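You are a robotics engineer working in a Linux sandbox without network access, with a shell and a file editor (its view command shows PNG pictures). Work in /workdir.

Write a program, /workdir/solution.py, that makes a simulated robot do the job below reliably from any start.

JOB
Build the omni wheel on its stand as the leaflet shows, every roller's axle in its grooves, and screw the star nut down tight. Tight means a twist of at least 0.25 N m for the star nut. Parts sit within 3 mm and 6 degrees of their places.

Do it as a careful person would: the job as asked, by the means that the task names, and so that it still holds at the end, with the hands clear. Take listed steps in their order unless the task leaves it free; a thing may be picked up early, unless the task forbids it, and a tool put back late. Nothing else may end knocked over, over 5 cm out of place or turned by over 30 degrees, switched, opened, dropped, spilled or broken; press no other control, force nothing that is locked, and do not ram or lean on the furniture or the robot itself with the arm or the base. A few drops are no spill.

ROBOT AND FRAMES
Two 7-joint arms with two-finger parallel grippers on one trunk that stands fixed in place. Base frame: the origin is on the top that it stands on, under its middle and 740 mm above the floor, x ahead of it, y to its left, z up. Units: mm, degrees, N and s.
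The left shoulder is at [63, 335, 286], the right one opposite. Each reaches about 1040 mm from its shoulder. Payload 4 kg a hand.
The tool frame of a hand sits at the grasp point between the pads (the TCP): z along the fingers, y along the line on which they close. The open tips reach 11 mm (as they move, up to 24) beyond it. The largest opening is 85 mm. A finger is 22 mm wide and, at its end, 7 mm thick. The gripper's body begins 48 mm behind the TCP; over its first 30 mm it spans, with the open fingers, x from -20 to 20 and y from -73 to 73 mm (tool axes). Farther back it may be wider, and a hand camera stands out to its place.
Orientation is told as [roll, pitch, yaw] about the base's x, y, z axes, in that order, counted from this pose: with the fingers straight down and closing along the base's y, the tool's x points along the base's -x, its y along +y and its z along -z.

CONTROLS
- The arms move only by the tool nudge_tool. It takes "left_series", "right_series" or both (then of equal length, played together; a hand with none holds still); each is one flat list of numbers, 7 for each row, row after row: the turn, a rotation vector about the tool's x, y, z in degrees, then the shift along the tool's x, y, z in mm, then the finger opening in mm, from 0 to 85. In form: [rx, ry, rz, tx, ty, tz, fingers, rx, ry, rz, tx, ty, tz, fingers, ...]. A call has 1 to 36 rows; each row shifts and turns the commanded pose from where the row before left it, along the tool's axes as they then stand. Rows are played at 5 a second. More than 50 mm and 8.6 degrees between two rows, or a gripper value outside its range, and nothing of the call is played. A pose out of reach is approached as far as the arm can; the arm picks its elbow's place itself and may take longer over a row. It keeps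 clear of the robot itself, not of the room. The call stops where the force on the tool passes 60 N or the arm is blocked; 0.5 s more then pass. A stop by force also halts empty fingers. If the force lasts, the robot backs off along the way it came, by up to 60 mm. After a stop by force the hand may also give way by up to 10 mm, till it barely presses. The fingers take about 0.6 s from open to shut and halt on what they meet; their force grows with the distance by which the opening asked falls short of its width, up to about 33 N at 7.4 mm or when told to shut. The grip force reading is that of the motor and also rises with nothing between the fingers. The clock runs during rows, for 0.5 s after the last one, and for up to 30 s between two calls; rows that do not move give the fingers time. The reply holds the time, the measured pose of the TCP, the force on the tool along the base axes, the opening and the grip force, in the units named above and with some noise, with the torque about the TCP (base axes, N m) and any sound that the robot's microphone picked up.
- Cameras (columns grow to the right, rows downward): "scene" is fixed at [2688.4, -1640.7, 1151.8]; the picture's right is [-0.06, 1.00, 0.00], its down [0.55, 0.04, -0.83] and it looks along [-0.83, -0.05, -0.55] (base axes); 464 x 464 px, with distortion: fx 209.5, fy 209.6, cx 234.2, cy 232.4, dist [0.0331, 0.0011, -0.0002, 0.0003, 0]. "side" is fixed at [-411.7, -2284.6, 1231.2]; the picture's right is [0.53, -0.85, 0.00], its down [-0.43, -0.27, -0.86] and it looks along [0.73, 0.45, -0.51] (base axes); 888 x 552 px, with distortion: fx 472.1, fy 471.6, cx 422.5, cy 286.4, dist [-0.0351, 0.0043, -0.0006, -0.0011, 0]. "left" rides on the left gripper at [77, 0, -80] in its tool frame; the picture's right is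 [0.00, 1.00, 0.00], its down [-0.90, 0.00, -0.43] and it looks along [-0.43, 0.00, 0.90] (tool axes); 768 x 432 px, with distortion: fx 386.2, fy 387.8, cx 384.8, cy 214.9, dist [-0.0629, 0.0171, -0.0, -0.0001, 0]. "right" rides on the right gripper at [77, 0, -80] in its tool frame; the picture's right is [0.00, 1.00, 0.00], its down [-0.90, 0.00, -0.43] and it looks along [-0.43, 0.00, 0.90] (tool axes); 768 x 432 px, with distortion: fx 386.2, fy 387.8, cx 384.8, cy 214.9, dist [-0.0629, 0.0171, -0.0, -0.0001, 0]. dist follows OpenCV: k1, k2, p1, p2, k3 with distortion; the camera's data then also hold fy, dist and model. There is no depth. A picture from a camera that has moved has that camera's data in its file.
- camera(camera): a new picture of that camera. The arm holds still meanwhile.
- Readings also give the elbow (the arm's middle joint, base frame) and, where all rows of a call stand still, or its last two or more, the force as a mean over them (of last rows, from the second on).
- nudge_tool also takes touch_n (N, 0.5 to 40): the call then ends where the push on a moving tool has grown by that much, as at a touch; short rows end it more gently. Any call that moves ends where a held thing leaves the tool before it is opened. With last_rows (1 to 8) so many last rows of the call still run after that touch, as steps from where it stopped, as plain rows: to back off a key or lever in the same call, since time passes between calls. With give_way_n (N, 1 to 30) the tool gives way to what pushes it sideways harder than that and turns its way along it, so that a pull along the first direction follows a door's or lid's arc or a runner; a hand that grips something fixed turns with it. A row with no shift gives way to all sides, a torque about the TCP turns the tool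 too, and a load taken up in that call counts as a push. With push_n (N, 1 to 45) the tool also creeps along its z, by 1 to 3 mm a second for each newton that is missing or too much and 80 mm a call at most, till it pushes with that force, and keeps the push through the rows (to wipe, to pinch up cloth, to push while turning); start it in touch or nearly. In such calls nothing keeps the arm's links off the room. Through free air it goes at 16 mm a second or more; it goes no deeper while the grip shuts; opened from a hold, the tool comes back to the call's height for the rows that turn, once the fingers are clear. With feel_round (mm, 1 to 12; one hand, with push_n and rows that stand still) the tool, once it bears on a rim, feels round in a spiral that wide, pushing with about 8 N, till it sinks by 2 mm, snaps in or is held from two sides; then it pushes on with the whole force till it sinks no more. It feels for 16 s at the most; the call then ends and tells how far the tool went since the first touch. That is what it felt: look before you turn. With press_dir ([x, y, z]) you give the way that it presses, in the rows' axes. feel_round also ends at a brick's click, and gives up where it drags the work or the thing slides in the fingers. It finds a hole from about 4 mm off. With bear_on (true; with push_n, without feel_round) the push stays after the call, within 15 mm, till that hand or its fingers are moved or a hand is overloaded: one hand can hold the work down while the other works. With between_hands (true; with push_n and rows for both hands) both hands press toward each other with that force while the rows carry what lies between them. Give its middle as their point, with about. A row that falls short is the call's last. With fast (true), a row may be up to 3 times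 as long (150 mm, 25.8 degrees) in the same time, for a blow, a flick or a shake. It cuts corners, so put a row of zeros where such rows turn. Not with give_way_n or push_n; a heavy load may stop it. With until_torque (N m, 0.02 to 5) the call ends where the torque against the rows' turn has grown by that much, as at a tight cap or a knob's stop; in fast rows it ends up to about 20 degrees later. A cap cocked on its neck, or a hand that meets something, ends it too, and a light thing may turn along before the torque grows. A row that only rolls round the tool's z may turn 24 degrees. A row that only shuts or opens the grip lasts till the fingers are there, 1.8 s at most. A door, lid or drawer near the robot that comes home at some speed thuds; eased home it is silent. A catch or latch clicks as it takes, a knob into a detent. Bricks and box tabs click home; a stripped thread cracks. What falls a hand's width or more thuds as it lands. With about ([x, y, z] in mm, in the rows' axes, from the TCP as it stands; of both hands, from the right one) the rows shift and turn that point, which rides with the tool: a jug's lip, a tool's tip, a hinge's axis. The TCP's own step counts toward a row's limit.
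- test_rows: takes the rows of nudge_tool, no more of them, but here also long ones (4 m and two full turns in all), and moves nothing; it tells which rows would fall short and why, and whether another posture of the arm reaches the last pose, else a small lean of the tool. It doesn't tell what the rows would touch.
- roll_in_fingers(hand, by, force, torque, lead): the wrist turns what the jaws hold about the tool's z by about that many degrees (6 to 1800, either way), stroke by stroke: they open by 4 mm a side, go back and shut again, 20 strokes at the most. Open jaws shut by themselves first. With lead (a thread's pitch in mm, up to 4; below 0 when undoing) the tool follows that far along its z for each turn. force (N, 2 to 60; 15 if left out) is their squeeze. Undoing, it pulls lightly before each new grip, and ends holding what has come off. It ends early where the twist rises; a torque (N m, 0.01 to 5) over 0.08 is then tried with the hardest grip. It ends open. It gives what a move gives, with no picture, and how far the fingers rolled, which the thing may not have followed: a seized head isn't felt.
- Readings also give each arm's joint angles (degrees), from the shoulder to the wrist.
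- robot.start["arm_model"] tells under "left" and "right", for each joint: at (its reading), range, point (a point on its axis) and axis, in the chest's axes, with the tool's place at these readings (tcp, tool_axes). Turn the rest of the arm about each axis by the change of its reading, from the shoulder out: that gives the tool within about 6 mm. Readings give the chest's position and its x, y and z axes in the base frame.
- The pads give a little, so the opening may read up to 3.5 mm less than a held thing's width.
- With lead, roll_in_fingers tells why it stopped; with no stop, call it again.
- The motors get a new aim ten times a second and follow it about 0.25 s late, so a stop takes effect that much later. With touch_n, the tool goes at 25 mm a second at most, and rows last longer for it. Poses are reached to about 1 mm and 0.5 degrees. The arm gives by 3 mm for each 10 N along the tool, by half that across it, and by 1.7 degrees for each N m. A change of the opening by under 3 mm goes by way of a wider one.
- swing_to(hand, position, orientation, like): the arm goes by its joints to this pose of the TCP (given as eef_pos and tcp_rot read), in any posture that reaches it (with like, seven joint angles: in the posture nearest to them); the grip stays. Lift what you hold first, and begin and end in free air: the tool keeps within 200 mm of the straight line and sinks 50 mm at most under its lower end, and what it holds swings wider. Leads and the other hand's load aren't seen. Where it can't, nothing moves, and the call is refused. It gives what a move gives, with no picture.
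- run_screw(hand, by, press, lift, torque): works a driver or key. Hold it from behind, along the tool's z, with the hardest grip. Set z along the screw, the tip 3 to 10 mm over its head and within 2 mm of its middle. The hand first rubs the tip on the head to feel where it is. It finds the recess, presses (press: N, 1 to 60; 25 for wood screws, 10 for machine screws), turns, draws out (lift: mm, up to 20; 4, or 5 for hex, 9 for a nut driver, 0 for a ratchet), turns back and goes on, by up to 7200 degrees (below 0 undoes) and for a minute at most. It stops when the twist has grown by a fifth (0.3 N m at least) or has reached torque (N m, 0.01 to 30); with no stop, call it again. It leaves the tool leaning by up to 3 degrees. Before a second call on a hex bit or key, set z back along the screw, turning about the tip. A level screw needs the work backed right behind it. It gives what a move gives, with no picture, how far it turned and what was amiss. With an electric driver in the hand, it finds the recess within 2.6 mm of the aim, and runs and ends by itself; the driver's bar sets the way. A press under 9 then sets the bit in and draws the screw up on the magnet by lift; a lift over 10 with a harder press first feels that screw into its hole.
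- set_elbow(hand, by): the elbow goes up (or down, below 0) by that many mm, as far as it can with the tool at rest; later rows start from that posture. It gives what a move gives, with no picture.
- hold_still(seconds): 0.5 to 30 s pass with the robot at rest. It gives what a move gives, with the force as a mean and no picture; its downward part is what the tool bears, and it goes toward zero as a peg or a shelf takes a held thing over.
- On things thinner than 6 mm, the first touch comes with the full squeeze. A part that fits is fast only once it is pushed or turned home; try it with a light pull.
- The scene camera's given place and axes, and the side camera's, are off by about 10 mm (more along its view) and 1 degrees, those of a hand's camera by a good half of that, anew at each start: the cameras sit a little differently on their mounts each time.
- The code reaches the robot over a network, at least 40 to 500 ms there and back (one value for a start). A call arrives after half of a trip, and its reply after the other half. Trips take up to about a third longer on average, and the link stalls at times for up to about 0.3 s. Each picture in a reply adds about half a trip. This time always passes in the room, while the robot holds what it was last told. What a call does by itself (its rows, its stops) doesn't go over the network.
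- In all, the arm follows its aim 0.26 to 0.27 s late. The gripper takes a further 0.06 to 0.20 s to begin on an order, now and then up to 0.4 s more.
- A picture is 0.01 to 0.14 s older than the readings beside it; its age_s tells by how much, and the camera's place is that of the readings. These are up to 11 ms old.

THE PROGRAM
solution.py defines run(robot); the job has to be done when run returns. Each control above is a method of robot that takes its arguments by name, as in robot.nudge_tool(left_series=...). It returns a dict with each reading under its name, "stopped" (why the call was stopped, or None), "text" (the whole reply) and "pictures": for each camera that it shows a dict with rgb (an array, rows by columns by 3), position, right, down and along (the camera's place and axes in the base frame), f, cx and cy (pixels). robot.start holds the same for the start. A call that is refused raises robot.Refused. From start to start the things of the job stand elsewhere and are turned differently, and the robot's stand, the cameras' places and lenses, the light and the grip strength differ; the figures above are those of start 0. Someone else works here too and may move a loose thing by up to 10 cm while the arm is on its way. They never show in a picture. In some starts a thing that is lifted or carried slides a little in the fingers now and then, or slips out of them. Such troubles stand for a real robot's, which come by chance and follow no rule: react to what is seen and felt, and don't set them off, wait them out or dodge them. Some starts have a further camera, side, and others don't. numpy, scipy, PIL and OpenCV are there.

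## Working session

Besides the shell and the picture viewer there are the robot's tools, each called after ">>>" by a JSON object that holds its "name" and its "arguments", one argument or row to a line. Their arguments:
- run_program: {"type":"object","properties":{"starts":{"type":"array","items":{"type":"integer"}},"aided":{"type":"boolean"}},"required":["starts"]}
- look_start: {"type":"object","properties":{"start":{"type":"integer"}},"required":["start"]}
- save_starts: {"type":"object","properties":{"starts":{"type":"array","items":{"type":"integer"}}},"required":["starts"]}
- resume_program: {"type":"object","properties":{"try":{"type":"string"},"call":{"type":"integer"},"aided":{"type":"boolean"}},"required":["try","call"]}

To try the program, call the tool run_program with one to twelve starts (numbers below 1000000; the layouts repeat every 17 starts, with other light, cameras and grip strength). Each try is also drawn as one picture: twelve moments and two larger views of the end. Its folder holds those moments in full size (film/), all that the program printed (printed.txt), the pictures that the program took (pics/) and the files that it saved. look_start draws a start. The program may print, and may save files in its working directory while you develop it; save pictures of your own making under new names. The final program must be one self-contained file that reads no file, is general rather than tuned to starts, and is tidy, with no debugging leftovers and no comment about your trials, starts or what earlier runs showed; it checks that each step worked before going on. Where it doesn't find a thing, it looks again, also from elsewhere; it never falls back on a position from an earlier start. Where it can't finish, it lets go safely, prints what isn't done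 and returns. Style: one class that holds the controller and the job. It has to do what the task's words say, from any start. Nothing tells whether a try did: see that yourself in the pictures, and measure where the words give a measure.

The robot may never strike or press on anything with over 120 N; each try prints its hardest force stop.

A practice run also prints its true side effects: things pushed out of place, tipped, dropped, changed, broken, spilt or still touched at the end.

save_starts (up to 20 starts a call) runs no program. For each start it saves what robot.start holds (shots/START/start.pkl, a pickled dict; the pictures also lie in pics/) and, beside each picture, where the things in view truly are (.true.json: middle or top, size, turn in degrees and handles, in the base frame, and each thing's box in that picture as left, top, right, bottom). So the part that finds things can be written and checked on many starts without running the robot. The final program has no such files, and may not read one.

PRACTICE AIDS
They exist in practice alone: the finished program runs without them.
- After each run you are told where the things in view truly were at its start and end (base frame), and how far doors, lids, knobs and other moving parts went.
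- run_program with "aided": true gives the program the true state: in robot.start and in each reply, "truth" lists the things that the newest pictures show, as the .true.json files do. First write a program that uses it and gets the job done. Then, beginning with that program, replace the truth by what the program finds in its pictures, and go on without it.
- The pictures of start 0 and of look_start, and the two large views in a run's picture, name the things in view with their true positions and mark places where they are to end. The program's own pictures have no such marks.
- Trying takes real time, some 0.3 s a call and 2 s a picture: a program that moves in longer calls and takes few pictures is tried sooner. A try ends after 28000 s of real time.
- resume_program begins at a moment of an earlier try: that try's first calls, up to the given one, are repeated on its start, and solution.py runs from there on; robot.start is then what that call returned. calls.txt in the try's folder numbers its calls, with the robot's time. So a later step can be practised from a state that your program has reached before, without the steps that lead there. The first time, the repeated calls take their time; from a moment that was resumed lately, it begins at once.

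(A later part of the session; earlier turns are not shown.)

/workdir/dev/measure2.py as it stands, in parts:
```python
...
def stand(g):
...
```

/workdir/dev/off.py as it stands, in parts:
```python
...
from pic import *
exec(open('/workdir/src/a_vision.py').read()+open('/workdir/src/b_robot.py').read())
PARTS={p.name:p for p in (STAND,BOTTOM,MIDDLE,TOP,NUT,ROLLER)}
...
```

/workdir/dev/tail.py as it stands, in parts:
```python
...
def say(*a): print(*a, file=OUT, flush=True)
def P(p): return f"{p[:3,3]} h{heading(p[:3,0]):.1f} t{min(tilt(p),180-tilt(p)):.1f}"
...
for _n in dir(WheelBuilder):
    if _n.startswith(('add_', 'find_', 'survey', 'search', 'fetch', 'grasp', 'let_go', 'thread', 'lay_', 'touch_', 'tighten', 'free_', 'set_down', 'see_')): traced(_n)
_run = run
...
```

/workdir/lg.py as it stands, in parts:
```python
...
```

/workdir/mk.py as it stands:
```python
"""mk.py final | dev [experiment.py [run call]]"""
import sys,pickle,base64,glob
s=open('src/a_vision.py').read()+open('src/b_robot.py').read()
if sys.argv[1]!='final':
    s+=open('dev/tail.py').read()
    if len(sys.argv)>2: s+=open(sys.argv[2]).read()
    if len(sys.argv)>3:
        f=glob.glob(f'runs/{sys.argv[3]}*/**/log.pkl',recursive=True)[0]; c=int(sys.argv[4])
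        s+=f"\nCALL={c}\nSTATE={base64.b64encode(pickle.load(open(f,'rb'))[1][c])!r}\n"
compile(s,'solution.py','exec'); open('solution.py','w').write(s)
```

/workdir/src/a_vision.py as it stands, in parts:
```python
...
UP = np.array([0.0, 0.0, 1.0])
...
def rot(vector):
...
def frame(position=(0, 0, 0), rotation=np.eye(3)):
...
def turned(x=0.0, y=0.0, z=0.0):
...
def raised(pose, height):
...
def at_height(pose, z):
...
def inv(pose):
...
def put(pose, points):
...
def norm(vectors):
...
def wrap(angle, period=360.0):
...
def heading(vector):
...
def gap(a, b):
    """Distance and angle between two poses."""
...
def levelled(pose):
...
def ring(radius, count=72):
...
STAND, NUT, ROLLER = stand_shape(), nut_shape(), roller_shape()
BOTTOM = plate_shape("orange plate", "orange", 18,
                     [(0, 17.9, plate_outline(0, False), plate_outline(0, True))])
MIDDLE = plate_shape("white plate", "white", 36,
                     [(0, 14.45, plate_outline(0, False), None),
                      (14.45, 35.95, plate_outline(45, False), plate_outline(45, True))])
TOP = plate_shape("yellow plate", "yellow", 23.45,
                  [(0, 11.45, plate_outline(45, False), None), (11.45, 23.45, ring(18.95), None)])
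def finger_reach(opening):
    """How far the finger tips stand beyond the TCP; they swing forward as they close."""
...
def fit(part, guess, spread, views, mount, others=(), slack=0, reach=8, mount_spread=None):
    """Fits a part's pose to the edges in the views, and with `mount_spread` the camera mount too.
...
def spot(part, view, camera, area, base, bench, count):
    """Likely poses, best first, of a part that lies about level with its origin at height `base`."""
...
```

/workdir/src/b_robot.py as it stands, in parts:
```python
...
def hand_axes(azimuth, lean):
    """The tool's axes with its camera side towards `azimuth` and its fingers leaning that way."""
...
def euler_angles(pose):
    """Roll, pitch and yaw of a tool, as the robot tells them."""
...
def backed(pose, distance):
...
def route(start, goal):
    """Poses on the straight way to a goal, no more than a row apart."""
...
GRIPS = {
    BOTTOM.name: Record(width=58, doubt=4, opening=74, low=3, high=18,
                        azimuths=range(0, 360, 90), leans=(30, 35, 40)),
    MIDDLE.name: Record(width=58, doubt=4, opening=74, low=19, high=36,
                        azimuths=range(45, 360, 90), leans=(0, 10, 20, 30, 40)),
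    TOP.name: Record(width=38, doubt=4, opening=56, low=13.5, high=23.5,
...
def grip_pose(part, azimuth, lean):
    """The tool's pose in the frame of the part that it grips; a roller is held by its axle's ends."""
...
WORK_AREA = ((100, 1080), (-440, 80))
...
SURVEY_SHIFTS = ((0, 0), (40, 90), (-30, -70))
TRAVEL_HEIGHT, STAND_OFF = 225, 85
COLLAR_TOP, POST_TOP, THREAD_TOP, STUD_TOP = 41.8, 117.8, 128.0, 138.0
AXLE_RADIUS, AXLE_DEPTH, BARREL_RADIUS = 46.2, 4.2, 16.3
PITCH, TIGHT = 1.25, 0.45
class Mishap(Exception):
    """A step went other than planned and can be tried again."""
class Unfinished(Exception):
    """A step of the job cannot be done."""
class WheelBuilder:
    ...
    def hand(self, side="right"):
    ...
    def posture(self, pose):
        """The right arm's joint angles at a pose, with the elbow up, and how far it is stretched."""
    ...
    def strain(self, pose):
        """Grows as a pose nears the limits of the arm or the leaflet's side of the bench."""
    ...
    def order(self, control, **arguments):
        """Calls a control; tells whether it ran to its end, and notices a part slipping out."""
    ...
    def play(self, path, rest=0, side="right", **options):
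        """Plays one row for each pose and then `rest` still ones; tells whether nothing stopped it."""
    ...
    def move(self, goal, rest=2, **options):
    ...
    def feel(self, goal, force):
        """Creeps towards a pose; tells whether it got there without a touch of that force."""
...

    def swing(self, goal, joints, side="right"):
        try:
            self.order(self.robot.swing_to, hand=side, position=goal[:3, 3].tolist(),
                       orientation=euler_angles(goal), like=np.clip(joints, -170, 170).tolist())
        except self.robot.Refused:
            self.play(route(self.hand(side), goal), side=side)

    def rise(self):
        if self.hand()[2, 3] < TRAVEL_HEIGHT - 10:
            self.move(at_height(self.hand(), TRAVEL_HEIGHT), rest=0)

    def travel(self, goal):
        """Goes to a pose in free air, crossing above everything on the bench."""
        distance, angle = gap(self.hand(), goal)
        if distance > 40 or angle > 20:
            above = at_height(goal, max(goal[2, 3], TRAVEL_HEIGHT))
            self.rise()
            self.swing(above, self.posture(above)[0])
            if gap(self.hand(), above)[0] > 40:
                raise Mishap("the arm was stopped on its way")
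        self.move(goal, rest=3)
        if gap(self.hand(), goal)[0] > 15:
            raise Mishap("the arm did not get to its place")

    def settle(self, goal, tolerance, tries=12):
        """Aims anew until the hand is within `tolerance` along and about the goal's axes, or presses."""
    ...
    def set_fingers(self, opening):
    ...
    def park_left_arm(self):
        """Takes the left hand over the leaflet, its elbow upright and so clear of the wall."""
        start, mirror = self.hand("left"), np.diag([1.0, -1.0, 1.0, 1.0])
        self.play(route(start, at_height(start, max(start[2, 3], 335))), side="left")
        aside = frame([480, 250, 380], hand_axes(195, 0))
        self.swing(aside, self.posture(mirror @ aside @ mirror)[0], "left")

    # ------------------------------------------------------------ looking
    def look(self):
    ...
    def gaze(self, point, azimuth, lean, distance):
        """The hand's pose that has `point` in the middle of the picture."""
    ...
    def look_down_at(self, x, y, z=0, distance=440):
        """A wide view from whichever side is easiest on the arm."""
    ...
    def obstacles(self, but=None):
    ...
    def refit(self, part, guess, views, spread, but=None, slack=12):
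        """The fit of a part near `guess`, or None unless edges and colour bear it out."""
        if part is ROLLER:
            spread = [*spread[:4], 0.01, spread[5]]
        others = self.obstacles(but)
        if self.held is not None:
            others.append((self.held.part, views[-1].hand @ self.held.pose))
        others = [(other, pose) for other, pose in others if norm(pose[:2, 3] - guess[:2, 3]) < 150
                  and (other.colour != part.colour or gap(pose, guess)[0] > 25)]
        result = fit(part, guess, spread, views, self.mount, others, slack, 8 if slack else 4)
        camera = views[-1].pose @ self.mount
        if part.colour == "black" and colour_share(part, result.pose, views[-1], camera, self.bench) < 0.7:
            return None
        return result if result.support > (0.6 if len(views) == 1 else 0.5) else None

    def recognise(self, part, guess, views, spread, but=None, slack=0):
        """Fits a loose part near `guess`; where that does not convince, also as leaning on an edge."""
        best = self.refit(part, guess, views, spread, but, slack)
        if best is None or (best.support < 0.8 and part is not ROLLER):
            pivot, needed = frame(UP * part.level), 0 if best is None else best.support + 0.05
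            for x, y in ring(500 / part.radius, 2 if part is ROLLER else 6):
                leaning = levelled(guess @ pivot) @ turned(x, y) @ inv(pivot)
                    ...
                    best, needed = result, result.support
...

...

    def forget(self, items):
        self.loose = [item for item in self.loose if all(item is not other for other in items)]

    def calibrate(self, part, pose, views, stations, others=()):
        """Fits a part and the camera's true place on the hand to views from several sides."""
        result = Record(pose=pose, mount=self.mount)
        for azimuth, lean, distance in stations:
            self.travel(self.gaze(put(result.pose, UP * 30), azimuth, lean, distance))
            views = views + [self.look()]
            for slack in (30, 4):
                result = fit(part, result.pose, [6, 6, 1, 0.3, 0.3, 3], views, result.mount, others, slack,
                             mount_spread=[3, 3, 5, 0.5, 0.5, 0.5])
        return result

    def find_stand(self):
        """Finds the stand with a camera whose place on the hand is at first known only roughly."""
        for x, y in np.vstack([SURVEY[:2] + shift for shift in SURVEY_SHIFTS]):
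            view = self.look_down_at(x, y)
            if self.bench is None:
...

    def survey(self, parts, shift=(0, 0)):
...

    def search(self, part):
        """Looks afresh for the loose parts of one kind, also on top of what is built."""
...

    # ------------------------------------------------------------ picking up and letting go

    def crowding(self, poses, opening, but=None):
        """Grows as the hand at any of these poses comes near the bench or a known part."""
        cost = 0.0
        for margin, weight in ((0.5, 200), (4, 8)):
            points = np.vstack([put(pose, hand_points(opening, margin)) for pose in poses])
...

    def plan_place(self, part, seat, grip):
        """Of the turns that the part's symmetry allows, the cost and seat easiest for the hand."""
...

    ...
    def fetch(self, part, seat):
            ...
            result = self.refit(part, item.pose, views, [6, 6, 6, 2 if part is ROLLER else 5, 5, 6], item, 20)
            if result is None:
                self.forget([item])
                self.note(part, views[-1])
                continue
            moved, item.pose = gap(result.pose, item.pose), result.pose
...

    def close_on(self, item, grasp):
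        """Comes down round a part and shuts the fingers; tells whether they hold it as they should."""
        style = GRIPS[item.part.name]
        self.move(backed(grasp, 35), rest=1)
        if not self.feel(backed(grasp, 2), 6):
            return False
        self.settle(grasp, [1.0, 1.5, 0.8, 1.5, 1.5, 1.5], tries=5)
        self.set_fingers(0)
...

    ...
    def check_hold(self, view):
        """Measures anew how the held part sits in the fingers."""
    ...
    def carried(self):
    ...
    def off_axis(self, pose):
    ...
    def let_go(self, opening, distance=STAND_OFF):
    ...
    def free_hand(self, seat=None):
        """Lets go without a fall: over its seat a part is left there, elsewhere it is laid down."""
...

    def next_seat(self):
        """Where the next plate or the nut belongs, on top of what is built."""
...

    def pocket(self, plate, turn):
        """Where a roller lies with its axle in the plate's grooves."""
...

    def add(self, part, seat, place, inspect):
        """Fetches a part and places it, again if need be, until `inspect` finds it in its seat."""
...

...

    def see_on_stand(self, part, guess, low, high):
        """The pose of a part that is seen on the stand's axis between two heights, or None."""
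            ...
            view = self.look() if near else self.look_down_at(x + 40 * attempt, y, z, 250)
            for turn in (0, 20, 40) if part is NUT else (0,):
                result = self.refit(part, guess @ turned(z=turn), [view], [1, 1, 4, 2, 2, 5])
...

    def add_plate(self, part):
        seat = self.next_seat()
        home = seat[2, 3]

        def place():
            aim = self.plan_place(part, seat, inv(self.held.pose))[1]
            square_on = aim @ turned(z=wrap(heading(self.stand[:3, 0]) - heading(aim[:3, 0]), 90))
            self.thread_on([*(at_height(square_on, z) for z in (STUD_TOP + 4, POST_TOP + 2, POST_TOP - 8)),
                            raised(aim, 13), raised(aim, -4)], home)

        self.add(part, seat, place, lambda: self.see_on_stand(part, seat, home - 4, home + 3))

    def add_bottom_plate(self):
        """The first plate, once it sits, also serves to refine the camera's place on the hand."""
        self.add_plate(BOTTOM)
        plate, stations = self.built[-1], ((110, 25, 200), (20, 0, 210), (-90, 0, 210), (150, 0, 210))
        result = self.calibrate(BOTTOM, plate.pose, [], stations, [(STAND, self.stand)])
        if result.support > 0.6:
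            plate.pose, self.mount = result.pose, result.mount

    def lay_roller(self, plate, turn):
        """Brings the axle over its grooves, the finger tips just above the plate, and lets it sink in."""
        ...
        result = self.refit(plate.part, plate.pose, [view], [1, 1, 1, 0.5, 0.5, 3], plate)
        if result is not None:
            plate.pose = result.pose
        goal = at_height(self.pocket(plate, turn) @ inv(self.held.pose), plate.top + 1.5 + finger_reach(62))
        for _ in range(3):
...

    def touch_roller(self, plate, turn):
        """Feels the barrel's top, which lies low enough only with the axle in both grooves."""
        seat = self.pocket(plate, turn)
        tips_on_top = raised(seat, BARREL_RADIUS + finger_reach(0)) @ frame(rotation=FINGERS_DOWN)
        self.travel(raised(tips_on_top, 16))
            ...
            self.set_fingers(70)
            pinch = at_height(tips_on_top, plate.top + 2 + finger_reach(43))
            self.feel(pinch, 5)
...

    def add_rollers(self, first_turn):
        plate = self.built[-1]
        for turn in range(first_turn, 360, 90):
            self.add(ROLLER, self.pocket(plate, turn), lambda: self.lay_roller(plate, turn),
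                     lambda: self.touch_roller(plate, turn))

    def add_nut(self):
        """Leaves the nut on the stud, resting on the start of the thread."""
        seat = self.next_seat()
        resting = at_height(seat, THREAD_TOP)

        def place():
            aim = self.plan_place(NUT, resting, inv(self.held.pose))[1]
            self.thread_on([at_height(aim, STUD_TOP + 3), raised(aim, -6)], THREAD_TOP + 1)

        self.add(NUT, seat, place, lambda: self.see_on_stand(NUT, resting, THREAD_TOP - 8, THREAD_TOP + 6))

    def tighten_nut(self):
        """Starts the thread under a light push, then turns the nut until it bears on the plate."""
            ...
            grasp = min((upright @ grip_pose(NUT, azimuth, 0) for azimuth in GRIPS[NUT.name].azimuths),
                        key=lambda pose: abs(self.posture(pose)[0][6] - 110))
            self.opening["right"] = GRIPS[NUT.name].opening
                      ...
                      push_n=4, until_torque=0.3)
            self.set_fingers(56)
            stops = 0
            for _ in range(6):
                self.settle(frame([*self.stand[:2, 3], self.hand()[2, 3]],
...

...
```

```bash
cd /workdir && python3 - <<'E'
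s=open('src/b_robot.py').read()
def rep(a,b,n=1):
    global s
    assert s.count(a)>=1,a
    s=s.replace(a,b)
def between(a,b,new):
    global s
    i=s.index(a); j=s.index(b,i); s=s[:i]+new+s[j:]

rep("TRAVEL_HEIGHT, STAND_OFF = 225, 85\n","TRAVEL_HEIGHT, STAND_OFF = 225, 85\nCOLLISION_COST = 200\n")
between("    def swing(self","    def rise(self",'''    def swing(self, goal, joints, side="right"):
        """Goes to a pose by the joints; tells whether the robot found a way."""
        try:
            self.order(self.robot.swing_to, hand=side, position=goal[:3, 3].tolist(),
                       orientation=euler_angles(goal), like=np.clip(joints, -170, 170).tolist())
        except self.robot.Refused:
            return False
        return True

    def cross(self, goal):
        """Swings to a pose, if need be by way of an upright one with the wrist rolled half way."""
        joints = self.posture(goal)[0]
        if self.swing(goal, joints):
            return
        roll = (self.reading["right_joint angles"][6] + joints[6]) / 2
        place = (self.hand()[:3, 3] + goal[:3, 3]) / 2 + UP * 40
        half_way = min((frame(place, hand_axes(azimuth, 0)) for azimuth in range(0, 360, 10)),
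                       key=lambda pose: abs(self.posture(pose)[0][6] - roll))
        for pose in (half_way, goal):
            if not self.swing(pose, self.posture(pose)[0]):
                self.move(pose, rest=0)

''')
rep("            self.swing(above, self.posture(above)[0])\n","            self.cross(above)\n")
rep('''        self.swing(aside, self.posture(mirror @ aside @ mirror)[0], "left")
''','''        if not self.swing(aside, self.posture(mirror @ aside @ mirror)[0], "left"):
            self.play(route(self.hand("left"), aside), side="left")
''')

between("    def recognise(self","    def forget(self",'''    def is_plausible(self, part, result):
        """Whether a loose part shows plainly, and is no shadow under a plate or in a pocket."""
        if result is None or result.shown < 0.6:
            return False
        if part.colour != "black":
            return True
        place, turn = result.pose[:3, 3], heading(result.pose[:3, 0])
        pockets = [self.pocket(plate, angle) for plate in self.plates() for angle in range(0, 360, 45)]
        in_pocket = any(norm(place[:2] - pocket[:2, 3]) < 12
                        and abs(wrap(turn - heading(pocket[:3, 0]), 180)) < 20 for pocket in pockets)
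        in_plate = any(norm(place[:2] - pose[:2, 3]) < plate.radius and place[2] < pose[2, 3] + plate.height + 8
                       for plate, pose in self.obstacles() if plate in (BOTTOM, MIDDLE, TOP))
        return place[2] + part.level > 11 and not in_plate and not (in_pocket and part is ROLLER)

    def recognise(self, part, guess, views, spread, but=None, slack=0):
        """Fits a loose part near `guess`; where that does not convince, also as leaning on an edge."""
        results = [self.refit(part, guess, views, spread, but, slack)]
        if part is not ROLLER or len(views) > 1:
            if results[0] is None or (results[0].support < 0.8 and part is not ROLLER):
                pivot = frame(UP * part.level)
                leaning = [levelled(guess @ pivot) @ turned(x, y) @ inv(pivot)
                           for x, y in ring(500 / part.radius, 2 if part is ROLLER else 6)]
                results += [self.refit(part, pose, views, [*spread[:3], 5, 5, spread[5]], but, slack)
                            for pose in leaning]
        return max((result for result in results if self.is_plausible(part, result)),
                   key=lambda result: result.support + 0.05 * (result is results[0]), default=None)

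    def note(self, part, view, area=WORK_AREA, floor=7):
        """Adds to the loose parts those of one kind that a view shows lying at about height `floor`."""
        base, count, spread = floor, 3, [5, 5, 8, 4, 4, 5]
        if part is ROLLER:
            base, count, spread = floor + 19, 12, [5, 5, 1.5, 1, 1, 5]
        for guess in spot(part, view, view.pose @ self.mount, area, base, self.bench, count):
            result = self.recognise(part, guess, [view], spread)
            if result is None:
                continue
            worth = result.support + result.shown / 2 - gap(result.pose, view.pose)[0] / 1000
            rivals = [item for item in self.loose
                      if item.part.colour == part.colour and gap(item.pose, result.pose)[0] < 30]
            if all(worth > item.worth for item in rivals):
                self.forget(rivals)
                self.loose.append(Record(part=part, pose=result.pose, worth=worth))

''')
between("    def calibrate(self","    def find_stand(self",'''    def calibrate(self, part, pose, views, stations, others=()):
        """Fits a part and the camera's true place on the hand to pairs of views from several sides."""
        result = Record(pose=pose, mount=self.mount)
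        for azimuth, lean, distance in stations:
            station = self.gaze(put(result.pose, UP * 30), azimuth, lean, distance)
            for go, aside in ((self.travel, -0.3), (self.move, 0.3)):
                go(station @ frame([0, aside * distance, 0]))
                self.play([], rest=1)
                views = views + [self.look()]
                for slack in (30, 4):
                    result = fit(part, result.pose, [6, 6, 1, 0.3, 0.3, 3], views, result.mount, others,
                                 slack, mount_spread=[3, 3, 5, 0.5, 0.5, 0.5])
        return result

''')
between("    def search(self","    # ------------------------------------------------------------ picking",'''    def follow_stand(self):
        """Returns a view of the stand; if it was pushed, all that is built has gone along with it."""
        top = ([Record(part=STAND, pose=self.stand)] + self.plates())[-1]
        view, shifts = self.look_down_at(*self.stand[:2, 3], 60, 370), [np.eye(4)]
        for guess in spot(top.part, view, view.pose @ self.mount, self.around_stand(190),
                          top.pose[2, 3], self.bench, 1):
            turn = wrap(heading(guess[:3, 0]) - heading(top.pose[:3, 0]), 90)
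            shifts.append(frame(guess[:3, 3], rot(UP * turn)) @ frame(-top.pose[:3, 3]))
        best = max((fit(STAND, shift @ self.stand, [5, 5, 0.2, 0.1, 0.1, 4], [view], self.mount,
                        [(item.part, shift @ item.pose) for item in self.built], 10) for shift in shifts),
                   key=lambda result: result.support)
        if best.support > 0.5 and max(gap(best.pose, self.stand)) > 1.5:
            shift = levelled(at_height(best.pose, 0)) @ inv(self.stand)
            self.stand = shift @ self.stand
            for item in self.built:
                item.pose = shift @ item.pose
        return view

    def around_stand(self, reach):
        return self.stand[:2, 3:] + [-reach, reach]

    def search(self, part):
        """Looks afresh for the loose parts of one kind, also on top of what is built."""
        self.forget([item for item in self.loose if item.part is part])
        view, top = self.follow_stand(), self.next_seat()[2, 3]
        for floor in [top - 3] if part is ROLLER else np.arange(top, THREAD_TOP, 15):
            self.note(part, view, self.around_stand(130), floor)
        self.survey([part])

''')
rep("((0.5, 200), (4, 8))","((0.5, COLLISION_COST), (4, 8))")
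between("    def plan_place(self","    def close_on(self",'''    def plan_place(self, part, seat, grip, start):
        """Of the turns that the part's symmetry allows, the cost and seat easiest to reach from `start`."""
        seats = [seat @ turned(z=turn) for turn in range(0, 360, part.period)]
        roll = self.posture(start)[0][6]
        costs = [self.strain(s @ grip) + self.strain(at_height(s, STUD_TOP + 15) @ grip)
                 + ((self.posture(s @ grip)[0][6] - roll) / 100) ** 2 for s in seats]
        return min(costs), seats[int(np.argmin(costs))]

    def plan_grip(self, item, seat, failed):
        """The cost and the grip, if any, that suit best both where a part lies and where it goes."""
        part, style, plans = item.part, GRIPS[item.part.name], []
        for azimuth in style.azimuths:
            for lean in style.leans:
                grip = grip_pose(part, azimuth, lean)
                grasp = item.pose @ grip
                cost = lean / 4 + self.strain(grasp) + self.strain(backed(grasp, STAND_OFF))
                cost += 40 * sum(np.all(np.less(gap(grasp, other), (10, 15))) for other in failed)
                if part is not ROLLER:
                    cost += self.plan_place(part, seat, grip, grasp)[0]
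                plans.append((cost - 50 * item.worth, grip))
        best = (10 * COLLISION_COST, None)
        for cost, grip in sorted(plans, key=lambda plan: plan[0]):
            way = [backed(item.pose @ grip, distance) for distance in (STAND_OFF, 50, 20, 0)]
            if cost < best[0] and self.crowding([way[0], raised(way[0], 40)], style.opening) < COLLISION_COST:
                cost += self.crowding(way[1:], style.opening, item)
                best = min(best, (cost, grip), key=lambda plan: plan[0])
        return best

    def approach(self, item, grip):
        """Goes to the stand-off and returns close views; the depth of a black part takes two."""
        opening = self.opening["right"] = GRIPS[item.part.name].opening
        stand_off = backed(item.pose @ grip, STAND_OFF)
        if item.part.colour != "black":
            self.travel(stand_off)
            return [self.look()]
        shifts = ((110, 0, 0), (70, 0, 0), (0, 90, 0), (0, -90, 0), (90, 0, -70), (0, 0, -90))
        sides = [stand_off @ frame(shift) for shift in shifts]
        costs = [3 * rank + self.strain(side) + self.crowding(route(stand_off, raised(side, -10)), opening)
                 for rank, side in enumerate(sides)]
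        self.travel(sides[int(np.argmin(costs))])
        first = self.look()
        self.move(stand_off, rest=3)
        return [first, self.look()]

    def fetch(self, part, seat):
        """Picks up a part of this kind, wherever it lies by now; one on the stand comes first."""
        failed, shifts = [], list(SURVEY_SHIFTS)
        spread = [6, 6, 6, 0.5 if part is ROLLER else 5, 5, 6]
        for _ in range(16):
            while not any(item.part is part for item in self.loose):
                if not shifts:
                    raise Unfinished(f"no {part.name} was found within reach")
                self.survey([part], shifts.pop(0))
            items = [item for item in self.loose if item.part is part]
            items = [item for item in items if self.off_axis(item.pose) < 70] or items
            _, grip, item = min(((*self.plan_grip(item, seat, failed), item) for item in items),
                                key=lambda plan: plan[0])
            if grip is None:
                self.forget(items)
                continue
            try:
                views = self.approach(item, grip)
            except Mishap:
                failed.append(item.pose @ grip)
                continue
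            result = self.recognise(part, item.pose, views, spread, item, 20)
            if result is None:
                self.forget([item])
                self.note(part, views[-1])
                continue
            moved, item.pose = gap(result.pose, item.pose), result.pose
            if np.all(np.less(moved, (14, 10))):
                if self.grasp(item, grip):
                    return
                failed.append(item.pose @ grip)
        raise Unfinished(f"the {part.name} could not be picked up")

''')
rep('''        self.move(backed(grasp, 35), rest=1)
        if not self.feel(backed(grasp, 2), 6):
            return False
''','''        if not (self.feel(backed(grasp, 35), 6) and self.feel(backed(grasp, 2), 6)):
            return False
''')
rep('''        self.forget([item])
        lifted =''','''        self.forget([other for other in self.loose if other is item or other.part is part is not ROLLER])
        lifted =''')
between("    def next_seat(self","    def pocket(self",'''    def plates(self):
        return [item for item in self.built if item.part.colour != "black"]

    def next_seat(self):
        """Where the next plate or the nut belongs, on top of what is built."""
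        plates = self.plates()
        turn = wrap(heading(plates[-1].pose[:3, 0]) - heading(self.stand[:3, 0]), 90) if plates else 0
        return raised(self.stand, COLLAR_TOP + sum(item.part.height for item in plates)) @ turned(z=turn)

''')
between("    def add(self","    def see_on_stand(self",'''    def add(self, part, find_seat, place, inspect):
        """Fetches a part and places it, again if need be, until `inspect` finds it in its seat."""
        for _ in range(6):
            try:
                self.fetch(part, find_seat())
                place(find_seat())
            except Mishap:
                self.free_hand(find_seat())
                self.follow_stand()
            pose = inspect(find_seat())
            if pose is not None:
                self.built.append(Record(part=part, pose=pose, top=find_seat()[2, 3] + part.height))
                return
            self.search(part)
        raise Unfinished(f"the {part.name} does not go into its place")

    def thread_on(self, stages, home):
        """Lowers the held part through poses on the stand's axis, and lets go at height `home`."""
        self.travel(at_height(stages[0], STUD_TOP + 15) @ inv(self.held.pose))
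        for attempt, twist in enumerate((0, 0, 1.5, -1.5, 3, -3)):
            self.check_hold(self.look())
            for stage in stages:
                goal = stage @ turned(z=twist) @ inv(self.held.pose)
                if goal[2, 3] < self.hand()[2, 3] + 2:
                    if not self.feel(goal, 8):
                        break
                    if stage[2, 3] > max(POST_TOP, home):
                        self.settle(goal, [0.6, 0.6, 0.8, 0.6, 0.6, 0.6])
            if attempt and self.carried()[2, 3] > max(POST_TOP - 6, home + 2.5):
                self.play([], rest=2, push_n=8, feel_round=4, press_dir=(-self.hand()[2, :3]).tolist())
            if self.carried()[2, 3] < home - 5:
                self.move(raised(self.hand(), 30))
                raise Mishap(f"nothing bears the {self.held.part.name}")
            if self.carried()[2, 3] < home + 2.5:
                self.let_go(GRIPS[self.held.part.name].opening)
                return
            self.move(raised(self.hand(), 5))
        raise Mishap(f"the {self.held.part.name} does not go down")

''')
between("    def add_plate(self","    def lay_roller(self",'''    def add_plate(self, part):
        def place(seat):
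            aim = self.plan_place(part, seat, inv(self.held.pose), self.hand())[1]
            square_on = aim @ turned(z=wrap(heading(self.stand[:3, 0]) - heading(aim[:3, 0]), 90))
            self.thread_on([*(at_height(square_on, z) for z in (STUD_TOP + 4, POST_TOP + 2, POST_TOP - 8)),
                            raised(aim, 13), raised(aim, -8)], seat[2, 3])

        self.add(part, self.next_seat, place,
                 lambda seat: self.see_on_stand(part, seat, seat[2, 3] - 4, seat[2, 3] + 3))

    def add_bottom_plate(self):
        """The first plate, once it sits, also serves to refine the camera's place on the hand."""
        self.add_plate(BOTTOM)
        plate, stations = self.built[-1], ((110, 25, 210), (20, 0, 220), (-90, 0, 220))
        result = self.calibrate(BOTTOM, plate.pose, [], stations, [(STAND, self.stand)])
        if result.support > 0.6:
            plate.pose, self.mount = result.pose, result.mount

''')
rep('''        if result is not None:
            plate.pose = result.pose
        goal =''','''        if result is None:
            raise Mishap(f"the {plate.part.name} is not in its place")
        plate.pose = result.pose
        goal =''')
rep('''    def touch_roller(self, plate, turn):
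        """Feels the barrel's top, which lies low enough only with the axle in both grooves."""
        seat = self.pocket(plate, turn)
''','''    def touch_roller(self, seat):
        """Feels the barrel's top, which lies low enough only with the axle in both grooves."""
''')
rep("at_height(tips_on_top, plate.top + 2 + finger_reach(43))","at_height(tips_on_top, seat[2, 3] + AXLE_DEPTH + 2 + finger_reach(43))")
between("    def add_rollers(self","    def tighten_nut(self",'''    def add_rollers(self, first_turn):
        plate = self.built[-1]
        for turn in range(first_turn, 360, 90):
            self.add(ROLLER, lambda: self.pocket(plate, turn), lambda _: self.lay_roller(plate, turn),
                     self.touch_roller)

    def add_nut(self):
        """Leaves the nut on the stud, resting on the start of the thread."""
        def place(seat):
            aim = self.plan_place(NUT, seat, inv(self.held.pose), self.hand())[1]
            self.thread_on([at_height(aim, STUD_TOP + 3), raised(aim, -8)], THREAD_TOP + 0.5)

        self.add(NUT, lambda: at_height(self.stand, THREAD_TOP), place,
                 lambda seat: self.see_on_stand(NUT, seat, THREAD_TOP - 8, THREAD_TOP + 6))

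''')
rep("abs(self.posture(pose)[0][6] - 110)","abs(self.posture(pose)[0][6] - 115)")
rep('''            self.set_fingers(56)
''','''            self.set_fingers(56)
            self.move(self.hand() @ turned(z=-120))
''')
open('src/b_robot.py','w').write(s)
E
python3 lg.py 013_start19 405 460 q | cut -c1-250 | tail -42
```

```text
(no output)
```

```bash
cd /workdir && n=$(grep "tighten_nut" runs/013_start19/log.txt | sed 's/.*at call //'); python3 lg.py 013_start19 $n 900 qm | cut -c1-330 | tail -32
```

```text
 fit star nut [523. -105.2 126.7] h3.2 t0.3 d[0. 0.1 -1.3][0.2 0.3 -0.2] s0.88
tighten_nut at call 357
 358 swing0 t702.0 [522.9 -105.1 225.1] [0.0 0.1 -56.9] F[0.1 0.2 0.7] M[0.0 0.02 -0.02] w57.8 q[25 32 -1 79 0 70 97]
 359 nudge4 t703.5 [522.9 -105.4 194.6] [0.0 0.1 -56.9] F[-0.7 -0.6 0.3] M[0.01 0.0 -0.05] w57.8 q[25 33 -1 82 1 65 97]
 360 nudge2 t704.5 [522.1 -105.3 189.8] [0.0 -0.2 -56.7] F[0.1 -1.1 0.6] M[0.02 -0.04 0.03] w57.8 q[25 33 -1 83 1 64 97]
 361 nudge1 {touch_n: 6} t706.4 [523.5 -105.9 154.9] [0.0 -0.1 -56.7] F[0.5 -0.3 0.1] M[0.03 0.02 -0.01] w57.8 q[26 36 0 85 0 59 97]
 362 nudge3 t708.0 [523.1 -106.1 155.1] [-0.1 -0.1 -56.7] F[-2.0 -0.2 0.2] M[-0.07 0.04 0.01] w39.9 q[26 36 0 85 0 59 97]
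 363 nudge16 {push_n: 4 until_torque: 0.3} t713.5 [522.0 -104.6 154.4] [0.0 -0.2 123.3] F[-5.5 -1.4 3.4] M[0.1 0.12 0.04] w39.9 q[50 40 42 87 -29 64 -59]
 364 nudge3 t715.3 [522.0 -104.6 154.4] [-0.1 -0.2 123.3] F[0.2 -0.9 0.7] M[-0.03 -0.01 0.0] w55.6 q[50 40 42 87 -29 64 -59]
 365 nudge2 t716.3 [524.5 -105.7 153.0] [-0.1 -0.2 123.3] F[-0.4 0.1 1.2] M[-0.01 0.03 -0.03] w55.6 q[50 40 42 86 -29 64 -59]
 366 nudge2 t717.3 [523.7 -106.6 153.7] [-0.2 0.3 123.3] F[-0.2 -1.0 -0.1] M[-0.03 -0.02 -0.01] w55.6 q[50 40 42 87 -28 64 -59]
 367 nudge2 t718.4 [523.5 -105.9 154.1] [0.1 0.1 123.4] F[-0.4 0.4 0.1] M[0.01 -0.02 0.01] w55.6 q[50 40 42 86 -28 64 -59]
 368 nudge2 t719.4 [522.7 -105.2 154.2] [0.1 0.1 123.3] F[-0.2 0.9 -0.9] M[0.0 0.02 -0.01] w55.6 q[50 40 42 86 -28 64 -59]
 369 roll_0 {hand: right by: 900 lead: 1.25 force: 15 torque: 0.45} t782.3 [522.7 -105.9 152.5] [0.9 -0.5 3.5] F[0.8 -0.6 -1.0] M[-0.01 0.03 0.01] w58.9 q[54 42 49 88 -35 65 -174] [fingers rolled: 840.0 strokes: 6]
 370 nudge2 t783.3 [522.6 -105.7 152.6] [0.3 0.1 3.5] F[0.5 -0.7 -0.3] M[0.01 0.01 0.03] w55.9 q[54 43 51 87 -35 67 -174]
 371 roll_0 {hand: right by: 900 lead: 1.25 force: 15 torque: 0.45} t843.5 [522.0 -105.3 151.1] [-0.4 0.1 3.3] F[0.3 0.0 -0.3] M[0.02 -0.01 0.05] w58.5 q[54 43 49 87 -34 66 -175] [fingers rolled: 720.0 strokes: 5]
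 372 nudge2 t845.1 [523.0 -104.6 151.0] [-0.4 0.1 3.3] F[0.0 -0.6 -0.2] M[0.0 0.02 -0.01] w56.1 q[55 44 51 87 -35 67 -174]
 373 nudge2 t846.1 [522.2 -105.3 150.7] [-0.4 0.1 3.2] F[-0.4 -0.3 0.3] M[-0.03 -0.03 0.0] w56.1 q[56 44 52 87 -36 67 -173]
 374 nudge2 t847.1 [523.2 -105.0 150.4] [-0.1 0.1 3.4] F[0.4 0.7 -0.2] M[0.01 -0.01 -0.02] w56.1 q[56 45 54 87 -38 68 -172]
 375 roll_0 {hand: right by: 900 lead: 1.25 force: 15 torque: 0.45} t899.2 [522.7 -105.6 150.2] [0.2 -0.3 155.0] F[0.6 0.3 0.3] M[-0.02 0.01 0.0] w58.9 q[32 36 10 86 -7 59 -45] the twist at the wrist rose to the torque asked for [fingers rolled: 423.0 strokes:
 376 roll_0 {hand: right by: 900 lead: 1.25 force: 15 torque: 0.45} t910.8 [522.6 -105.5 149.9] [0.3 -0.3 153.2] F[-0.4 -0.6 0.3] M[-0.02 -0.02 0.0] w58.9 q[32 36 11 86 -7 59 -46] the twist at the wrist rose to the torque asked for [fingers rolled: 0.0 strokes
let_go [60] at call 376
 377 nudge3 t912.5 [522.6 -105.5 149.9] [0.3 -0.3 153.2] F[0.8 -0.6 1.1] M[-0.04 0.0 0.03] w60.2 q[32 36 11 86 -7 59 -46]
 378 nudge6 t914.3 [522.5 -104.8 234.4] [0.3 -0.3 153.2] F[-0.5 0.2 0.7] M[0.0 -0.02 -0.01] w60.2 q[32 31 11 78 -6 72 -48]
see_on_stand [star nut np.float64(115.25) 138.0] at call 378
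 fit star nut [527.2 -102.2 113.4] h-0.2 t4.2 d[4.4 2.8 -6.9][-2.3 3.5 -3.5] s0.21
 fit star nut [522.6 -105.2 122.6] h33.1 t12.1 d[-0.2 0.2 2.3][9.9 7.1 9.2] s0.60
free_hand at call 379
```

```bash
cd /workdir && python3 - <<'E'
s=open('src/b_robot.py').read()
a=s.index("            for turn in (0, 20, 40) if part is NUT else (0,):"); b=s.index("        return None\n\n    def add_plate")
s=s[:a]+'''            results = [self.refit(part, guess @ turned(z=turn), [view], [1, 1, 4, 2, 2, 5])
                       for turn in (range(0, NUT.period, 10) if part is NUT else [0])]
            best = max(filter(None, results), key=lambda result: result.support, default=None)
            if best is not None and low < best.pose[2, 3] < high and self.off_axis(best.pose) < 3:
                return best.pose
'''+s[b:]
open('src/b_robot.py','w').write(s)
t=open('dev/tail.py').read()
t=t.replace("'set_down', 'see_'))","'set_down', 'see_', 'follow_'))")
open('dev/tail.py','w').write(t)
E
python3 lg.py 013_start24 28 39 q | cut -c1-420; cat dev/e2.py | head -30
```

```text
 fit orange plate [504.6 -311.7 -0.3] h6.5 t0.3 d[0.7 0.2 -0.6][-0.3 -0.3 0. ] s0.99
grasp [orange plate ] at call 28
 29 nudge3 t94.0 [508.3 -335.5 55.0] [0.1 29.7 -83.2] F[-0.3 -0.6 -0.5] w74.4 q[-21 46 -4 97 -30 54 137]
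 30 nudge1 {touch_n: 6} t96.1 [505.5 -317.1 27.4] [-0.1 29.7 -83.7] F[1.3 -0.2 0.1] w73.9 q[-20 49 -5 99 -32 49 138]
 31 nudge2 t97.2 [506.0 -316.5 25.0] [0.0 29.7 -83.7] F[0.1 0.2 -0.9] w73.9 q[-20 49 -5 99 -32 49 138]
 32 nudge3 t99.4 [505.9 -316.7 25.1] [0.0 29.8 -83.7] F[-0.4 0.0 0.7] w58.9 q[-20 49 -5 99 -32 49 138]
 33 nudge1 {touch_n: 15} t100.5 [505.6 -316.5 34.6] [0.0 29.7 -83.7] F[-0.7 0.6 -0.7] w58.9 q[-20 48 -5 99 -32 50 137]
 34 nudge3 t101.9 [505.6 -316.5 34.3] [0.0 29.8 -83.7] F[0.0 0.2 -1.3] w58.9 q[-20 48 -5 99 -32 50 137]
 35 nudge6 t103.8 [509.0 -357.5 122.8] [0.0 29.8 -83.7] F[-0.2 0.0 -1.5] w58.9 q[-23 40 -2 93 -28 64 133]
 fit orange plate [507.8 -352.3 97.7] h6.3 t0.2 d[0.8 1. 0.3][0.3 -0. -0.2] s0.99
grasp -> True
thread_on [ np.float64(41.8)] at call 36
 37 nudge3 t105.8 [509.1 -357.3 224.4] [-0.1 29.7 -83.7] F[-0.4 0.2 -1.9] w58.9 q[-22 32 -1 86 -26 78 127]
!! Refused swing_to it found no way there; nothing moved {hand: right position: [490.57589589186347 -77.94038246955306 225.0] orientation: [0.025654852711344038 29.80955877369589 85.42803548343001] like: [42.99142032357884 45.24082783076668 0.0 61.124061843138
 38 nudge22 t110.3 [494.4 -131.9 224.4] [-0.3 29.6 52.6] F[0.3 0.6 -0.6] w58.9 q[10 60 -63 55 49 117 175] [right hand out of reach approached as far as the arm can: row 18 (row 18: joint 6 7 at its end (1 is at the shoulder); short by 4.0 mm and 2.0 degrees)]
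!! Mishap the arm was stopped on its way (call 38)
free_hand [] at call 38
set_down at call 38
 39 swing0 t115.2 [505.0 -318.0 225.3] [0.0 29.8 -83.4] F[-0.6 0.6 -0.7] w58.9 q[-17 30 0 90 -28 75 125]
def main(b):
    aside = frame([480, 250, 380], hand_axes(170, 0)); mirror=np.diag([1.0, -1.0, 1.0, 1.0])
    b.swing(aside, b.posture(mirror @ aside @ mirror)[0], "left")
    seat=b.next_seat(); b.let_go(56); b.built.append(Record(part=TOP,pose=b.refit(TOP,seat,b.look(),[1,1,4,2,2,3]).pose))
    b.fetch(NUT); say('held',P(b.held.pose))
    axis=b.built[-1].pose
    def hand_for(z,az=150):
        R=hand_axes(az,0); return frame(np.array([*axis[:2,3],z])-R@(b.held.pose[:3,3]*[1,0,1]),R)
    b.travel(hand_for(155)); b.settle(hand_for(143),[.5,.5,1,.6,.6,3])
    b.feel(hand_for(122),5); say('nut',P(b.hand()@b.held.pose))
    h=b.hand(); c=frame([*axis[:2,3],0]); b.play([c@turned(z=-a)@inv(c)@h for a in range(8,181,8)],rest=1,push_n=4,until_torque=.3); say('nut',P(b.hand()@b.held.pose))
    b.set_fingers(56); h=b.hand()
    b.settle(frame([*axis[:2,3],h[2,3]],hand_axes(heading(h[:3,0]),0)),[.4,.4,1,.5,.5,2])
    for k in range(5):
        b.reading=b.robot.roll_in_fingers(hand='right',by=720,lead=1.25,force=15,torque=.45); say(b.reading['text'][-400:].replace('\n','|'))
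        b.opening['right']=56
        r=b.refit(NUT,frame([*axis[:2,3],b.hand()[2,3]-27],rot([0,0,heading(b.hand()[:3,0])])),b.look(),[1,1,3,1,1,15])
        if 'twist' in b.reading['text'] and b.hand()[2,3]<148: break
```

```bash
cd /workdir && cat > dev/e3.py <<'E'
def main(b):
    b.rise()
    goal=frame([490.6,-77.9,225],rot([0,0,85.43])@rot([0,29.81,0])@np.diag([-1.,1,-1]))
    say('target q',b.posture(goal)[0]); b.cross(goal); say('arrived',gap(b.hand(),goal))
    b.bench=np.array(b.bench)
    b.stand=frame([65,-70,0])@b.stand   # pretend the stand has gone elsewhere
    seat=b.next_seat()
    fetch=b.fetch; first=[True]
    def once(part,seat):
        if first: first.pop()
        else: fetch(part,seat)
    b.fetch=once
    b.add_bottom_plate(); say('stand',P(b.stand))
    b.add_rollers(270)
    shift=frame([-40,-70,0]); b.stand=shift@b.stand
    for i in b.built: i.pose=shift@i.pose
    plate=b.built[0]
    b.add(ROLLER, lambda: b.pocket(plate, 0), lambda _: b.lay_roller(plate, 0), b.touch_roller); say('stand',P(b.stand))
E
python3 mk.py dev dev/e3.py 013_start24 36
```

```text
(no output)
```

>>> {"name": "resume_program", "arguments": {
  "try": "013_start24",
  "call": 36
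}}

```text
start 24: the program ran to its end; ended at 510 s after 197 calls; force stops 0; side effects: omni roller5 is still touched; picture: runs/014_start24/film.png
truly, at the start (base frame, mm): wheel stand middle [491.0, -84.0, 69.0], turned 176.0 degrees; rubber roller middle [230.0, -128.0, 29.0], turned -7.0 degrees; rubber roller middle [223.0, -188.0, 29.0], turned -7.0 degrees; rubber roller middle [215.0, -247.0, 29.0], turned -7.0 degrees; rubber roller middle [331.0, -141.0, 29.0], turned -7.0 degrees; rubber roller middle [324.0, -201.0, 29.0], turned -7.0 degrees; rubber roller middle [316.0, -260.0, 29.0], turned -7.0 degrees; rubber roller middle [309.0, -320.0, 29.0], turned -7.0 degrees; wheel plate middle [505.0, -312.0, 9.0], turned -83.0 degrees; wheel plate middle [749.0, -89.0, 28.0], turned 17.0 degrees; wheel plate middle [704.0, -280.0, 22.0], turned 148.0 degrees; star nut middle [883.0, -288.0, 20.0], turned 36.0 degrees; omni wheel leaflet middle [470.0, 149.0, 133.0], turned 9.0 degrees; omni wheel parts board middle [269.0, -223.0, 16.0], turned -7.0 degrees
truly, at the end (base frame, mm): wheel stand middle [491.0, -84.0, 69.0], turned 176.0 degrees; rubber roller middle [230.0, -128.0, 29.0], turned -7.0 degrees; rubber roller middle [222.0, -188.0, 29.0], turned -7.0 degrees; rubber roller middle [215.0, -247.0, 29.0], turned -7.0 degrees; rubber roller middle [331.0, -141.0, 29.0], turned -7.0 degrees; rubber roller middle [494.0, -38.0, 55.0], turned 176.0 degrees; rubber roller middle [537.0, -86.0, 57.0], turned 87.0 degrees; rubber roller middle [503.0, -312.0, 16.0], turned 96.0 degrees; wheel plate middle [491.0, -84.0, 52.0], turned -93.0 degrees; wheel plate middle [749.0, -89.0, 28.0], turned 17.0 degrees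; wheel plate middle [704.0, -280.0, 22.0], turned 148.0 degrees; star nut middle [883.0, -288.0, 20.0], turned 36.0 degrees; omni wheel leaflet middle [470.0, 149.0, 133.0], turned 9.0 degrees; omni wheel parts board middle [269.0, -223.0, 16.0], turned -7.0 degrees; omni wheel parts board middle [780.0, -185.0, 5.0], turned -5.0 degrees; brown mailer left outer wall middle [535.0, -32.0, -338.0], turned to -0.0 degrees (shut 90.0, open 0.0)
truly, parts that move: brown mailer left inner wall turns from 90 (shut) to 0 (open) degrees: 0 at the start, 0 to 0 on the way, 0 at the end; brown mailer left outer wall turns from 90 (shut) to 0 (open) degrees: -0 at the start, -0 to -0 on the way, -0 at the end
calls 231 real 597 cpu 30
```

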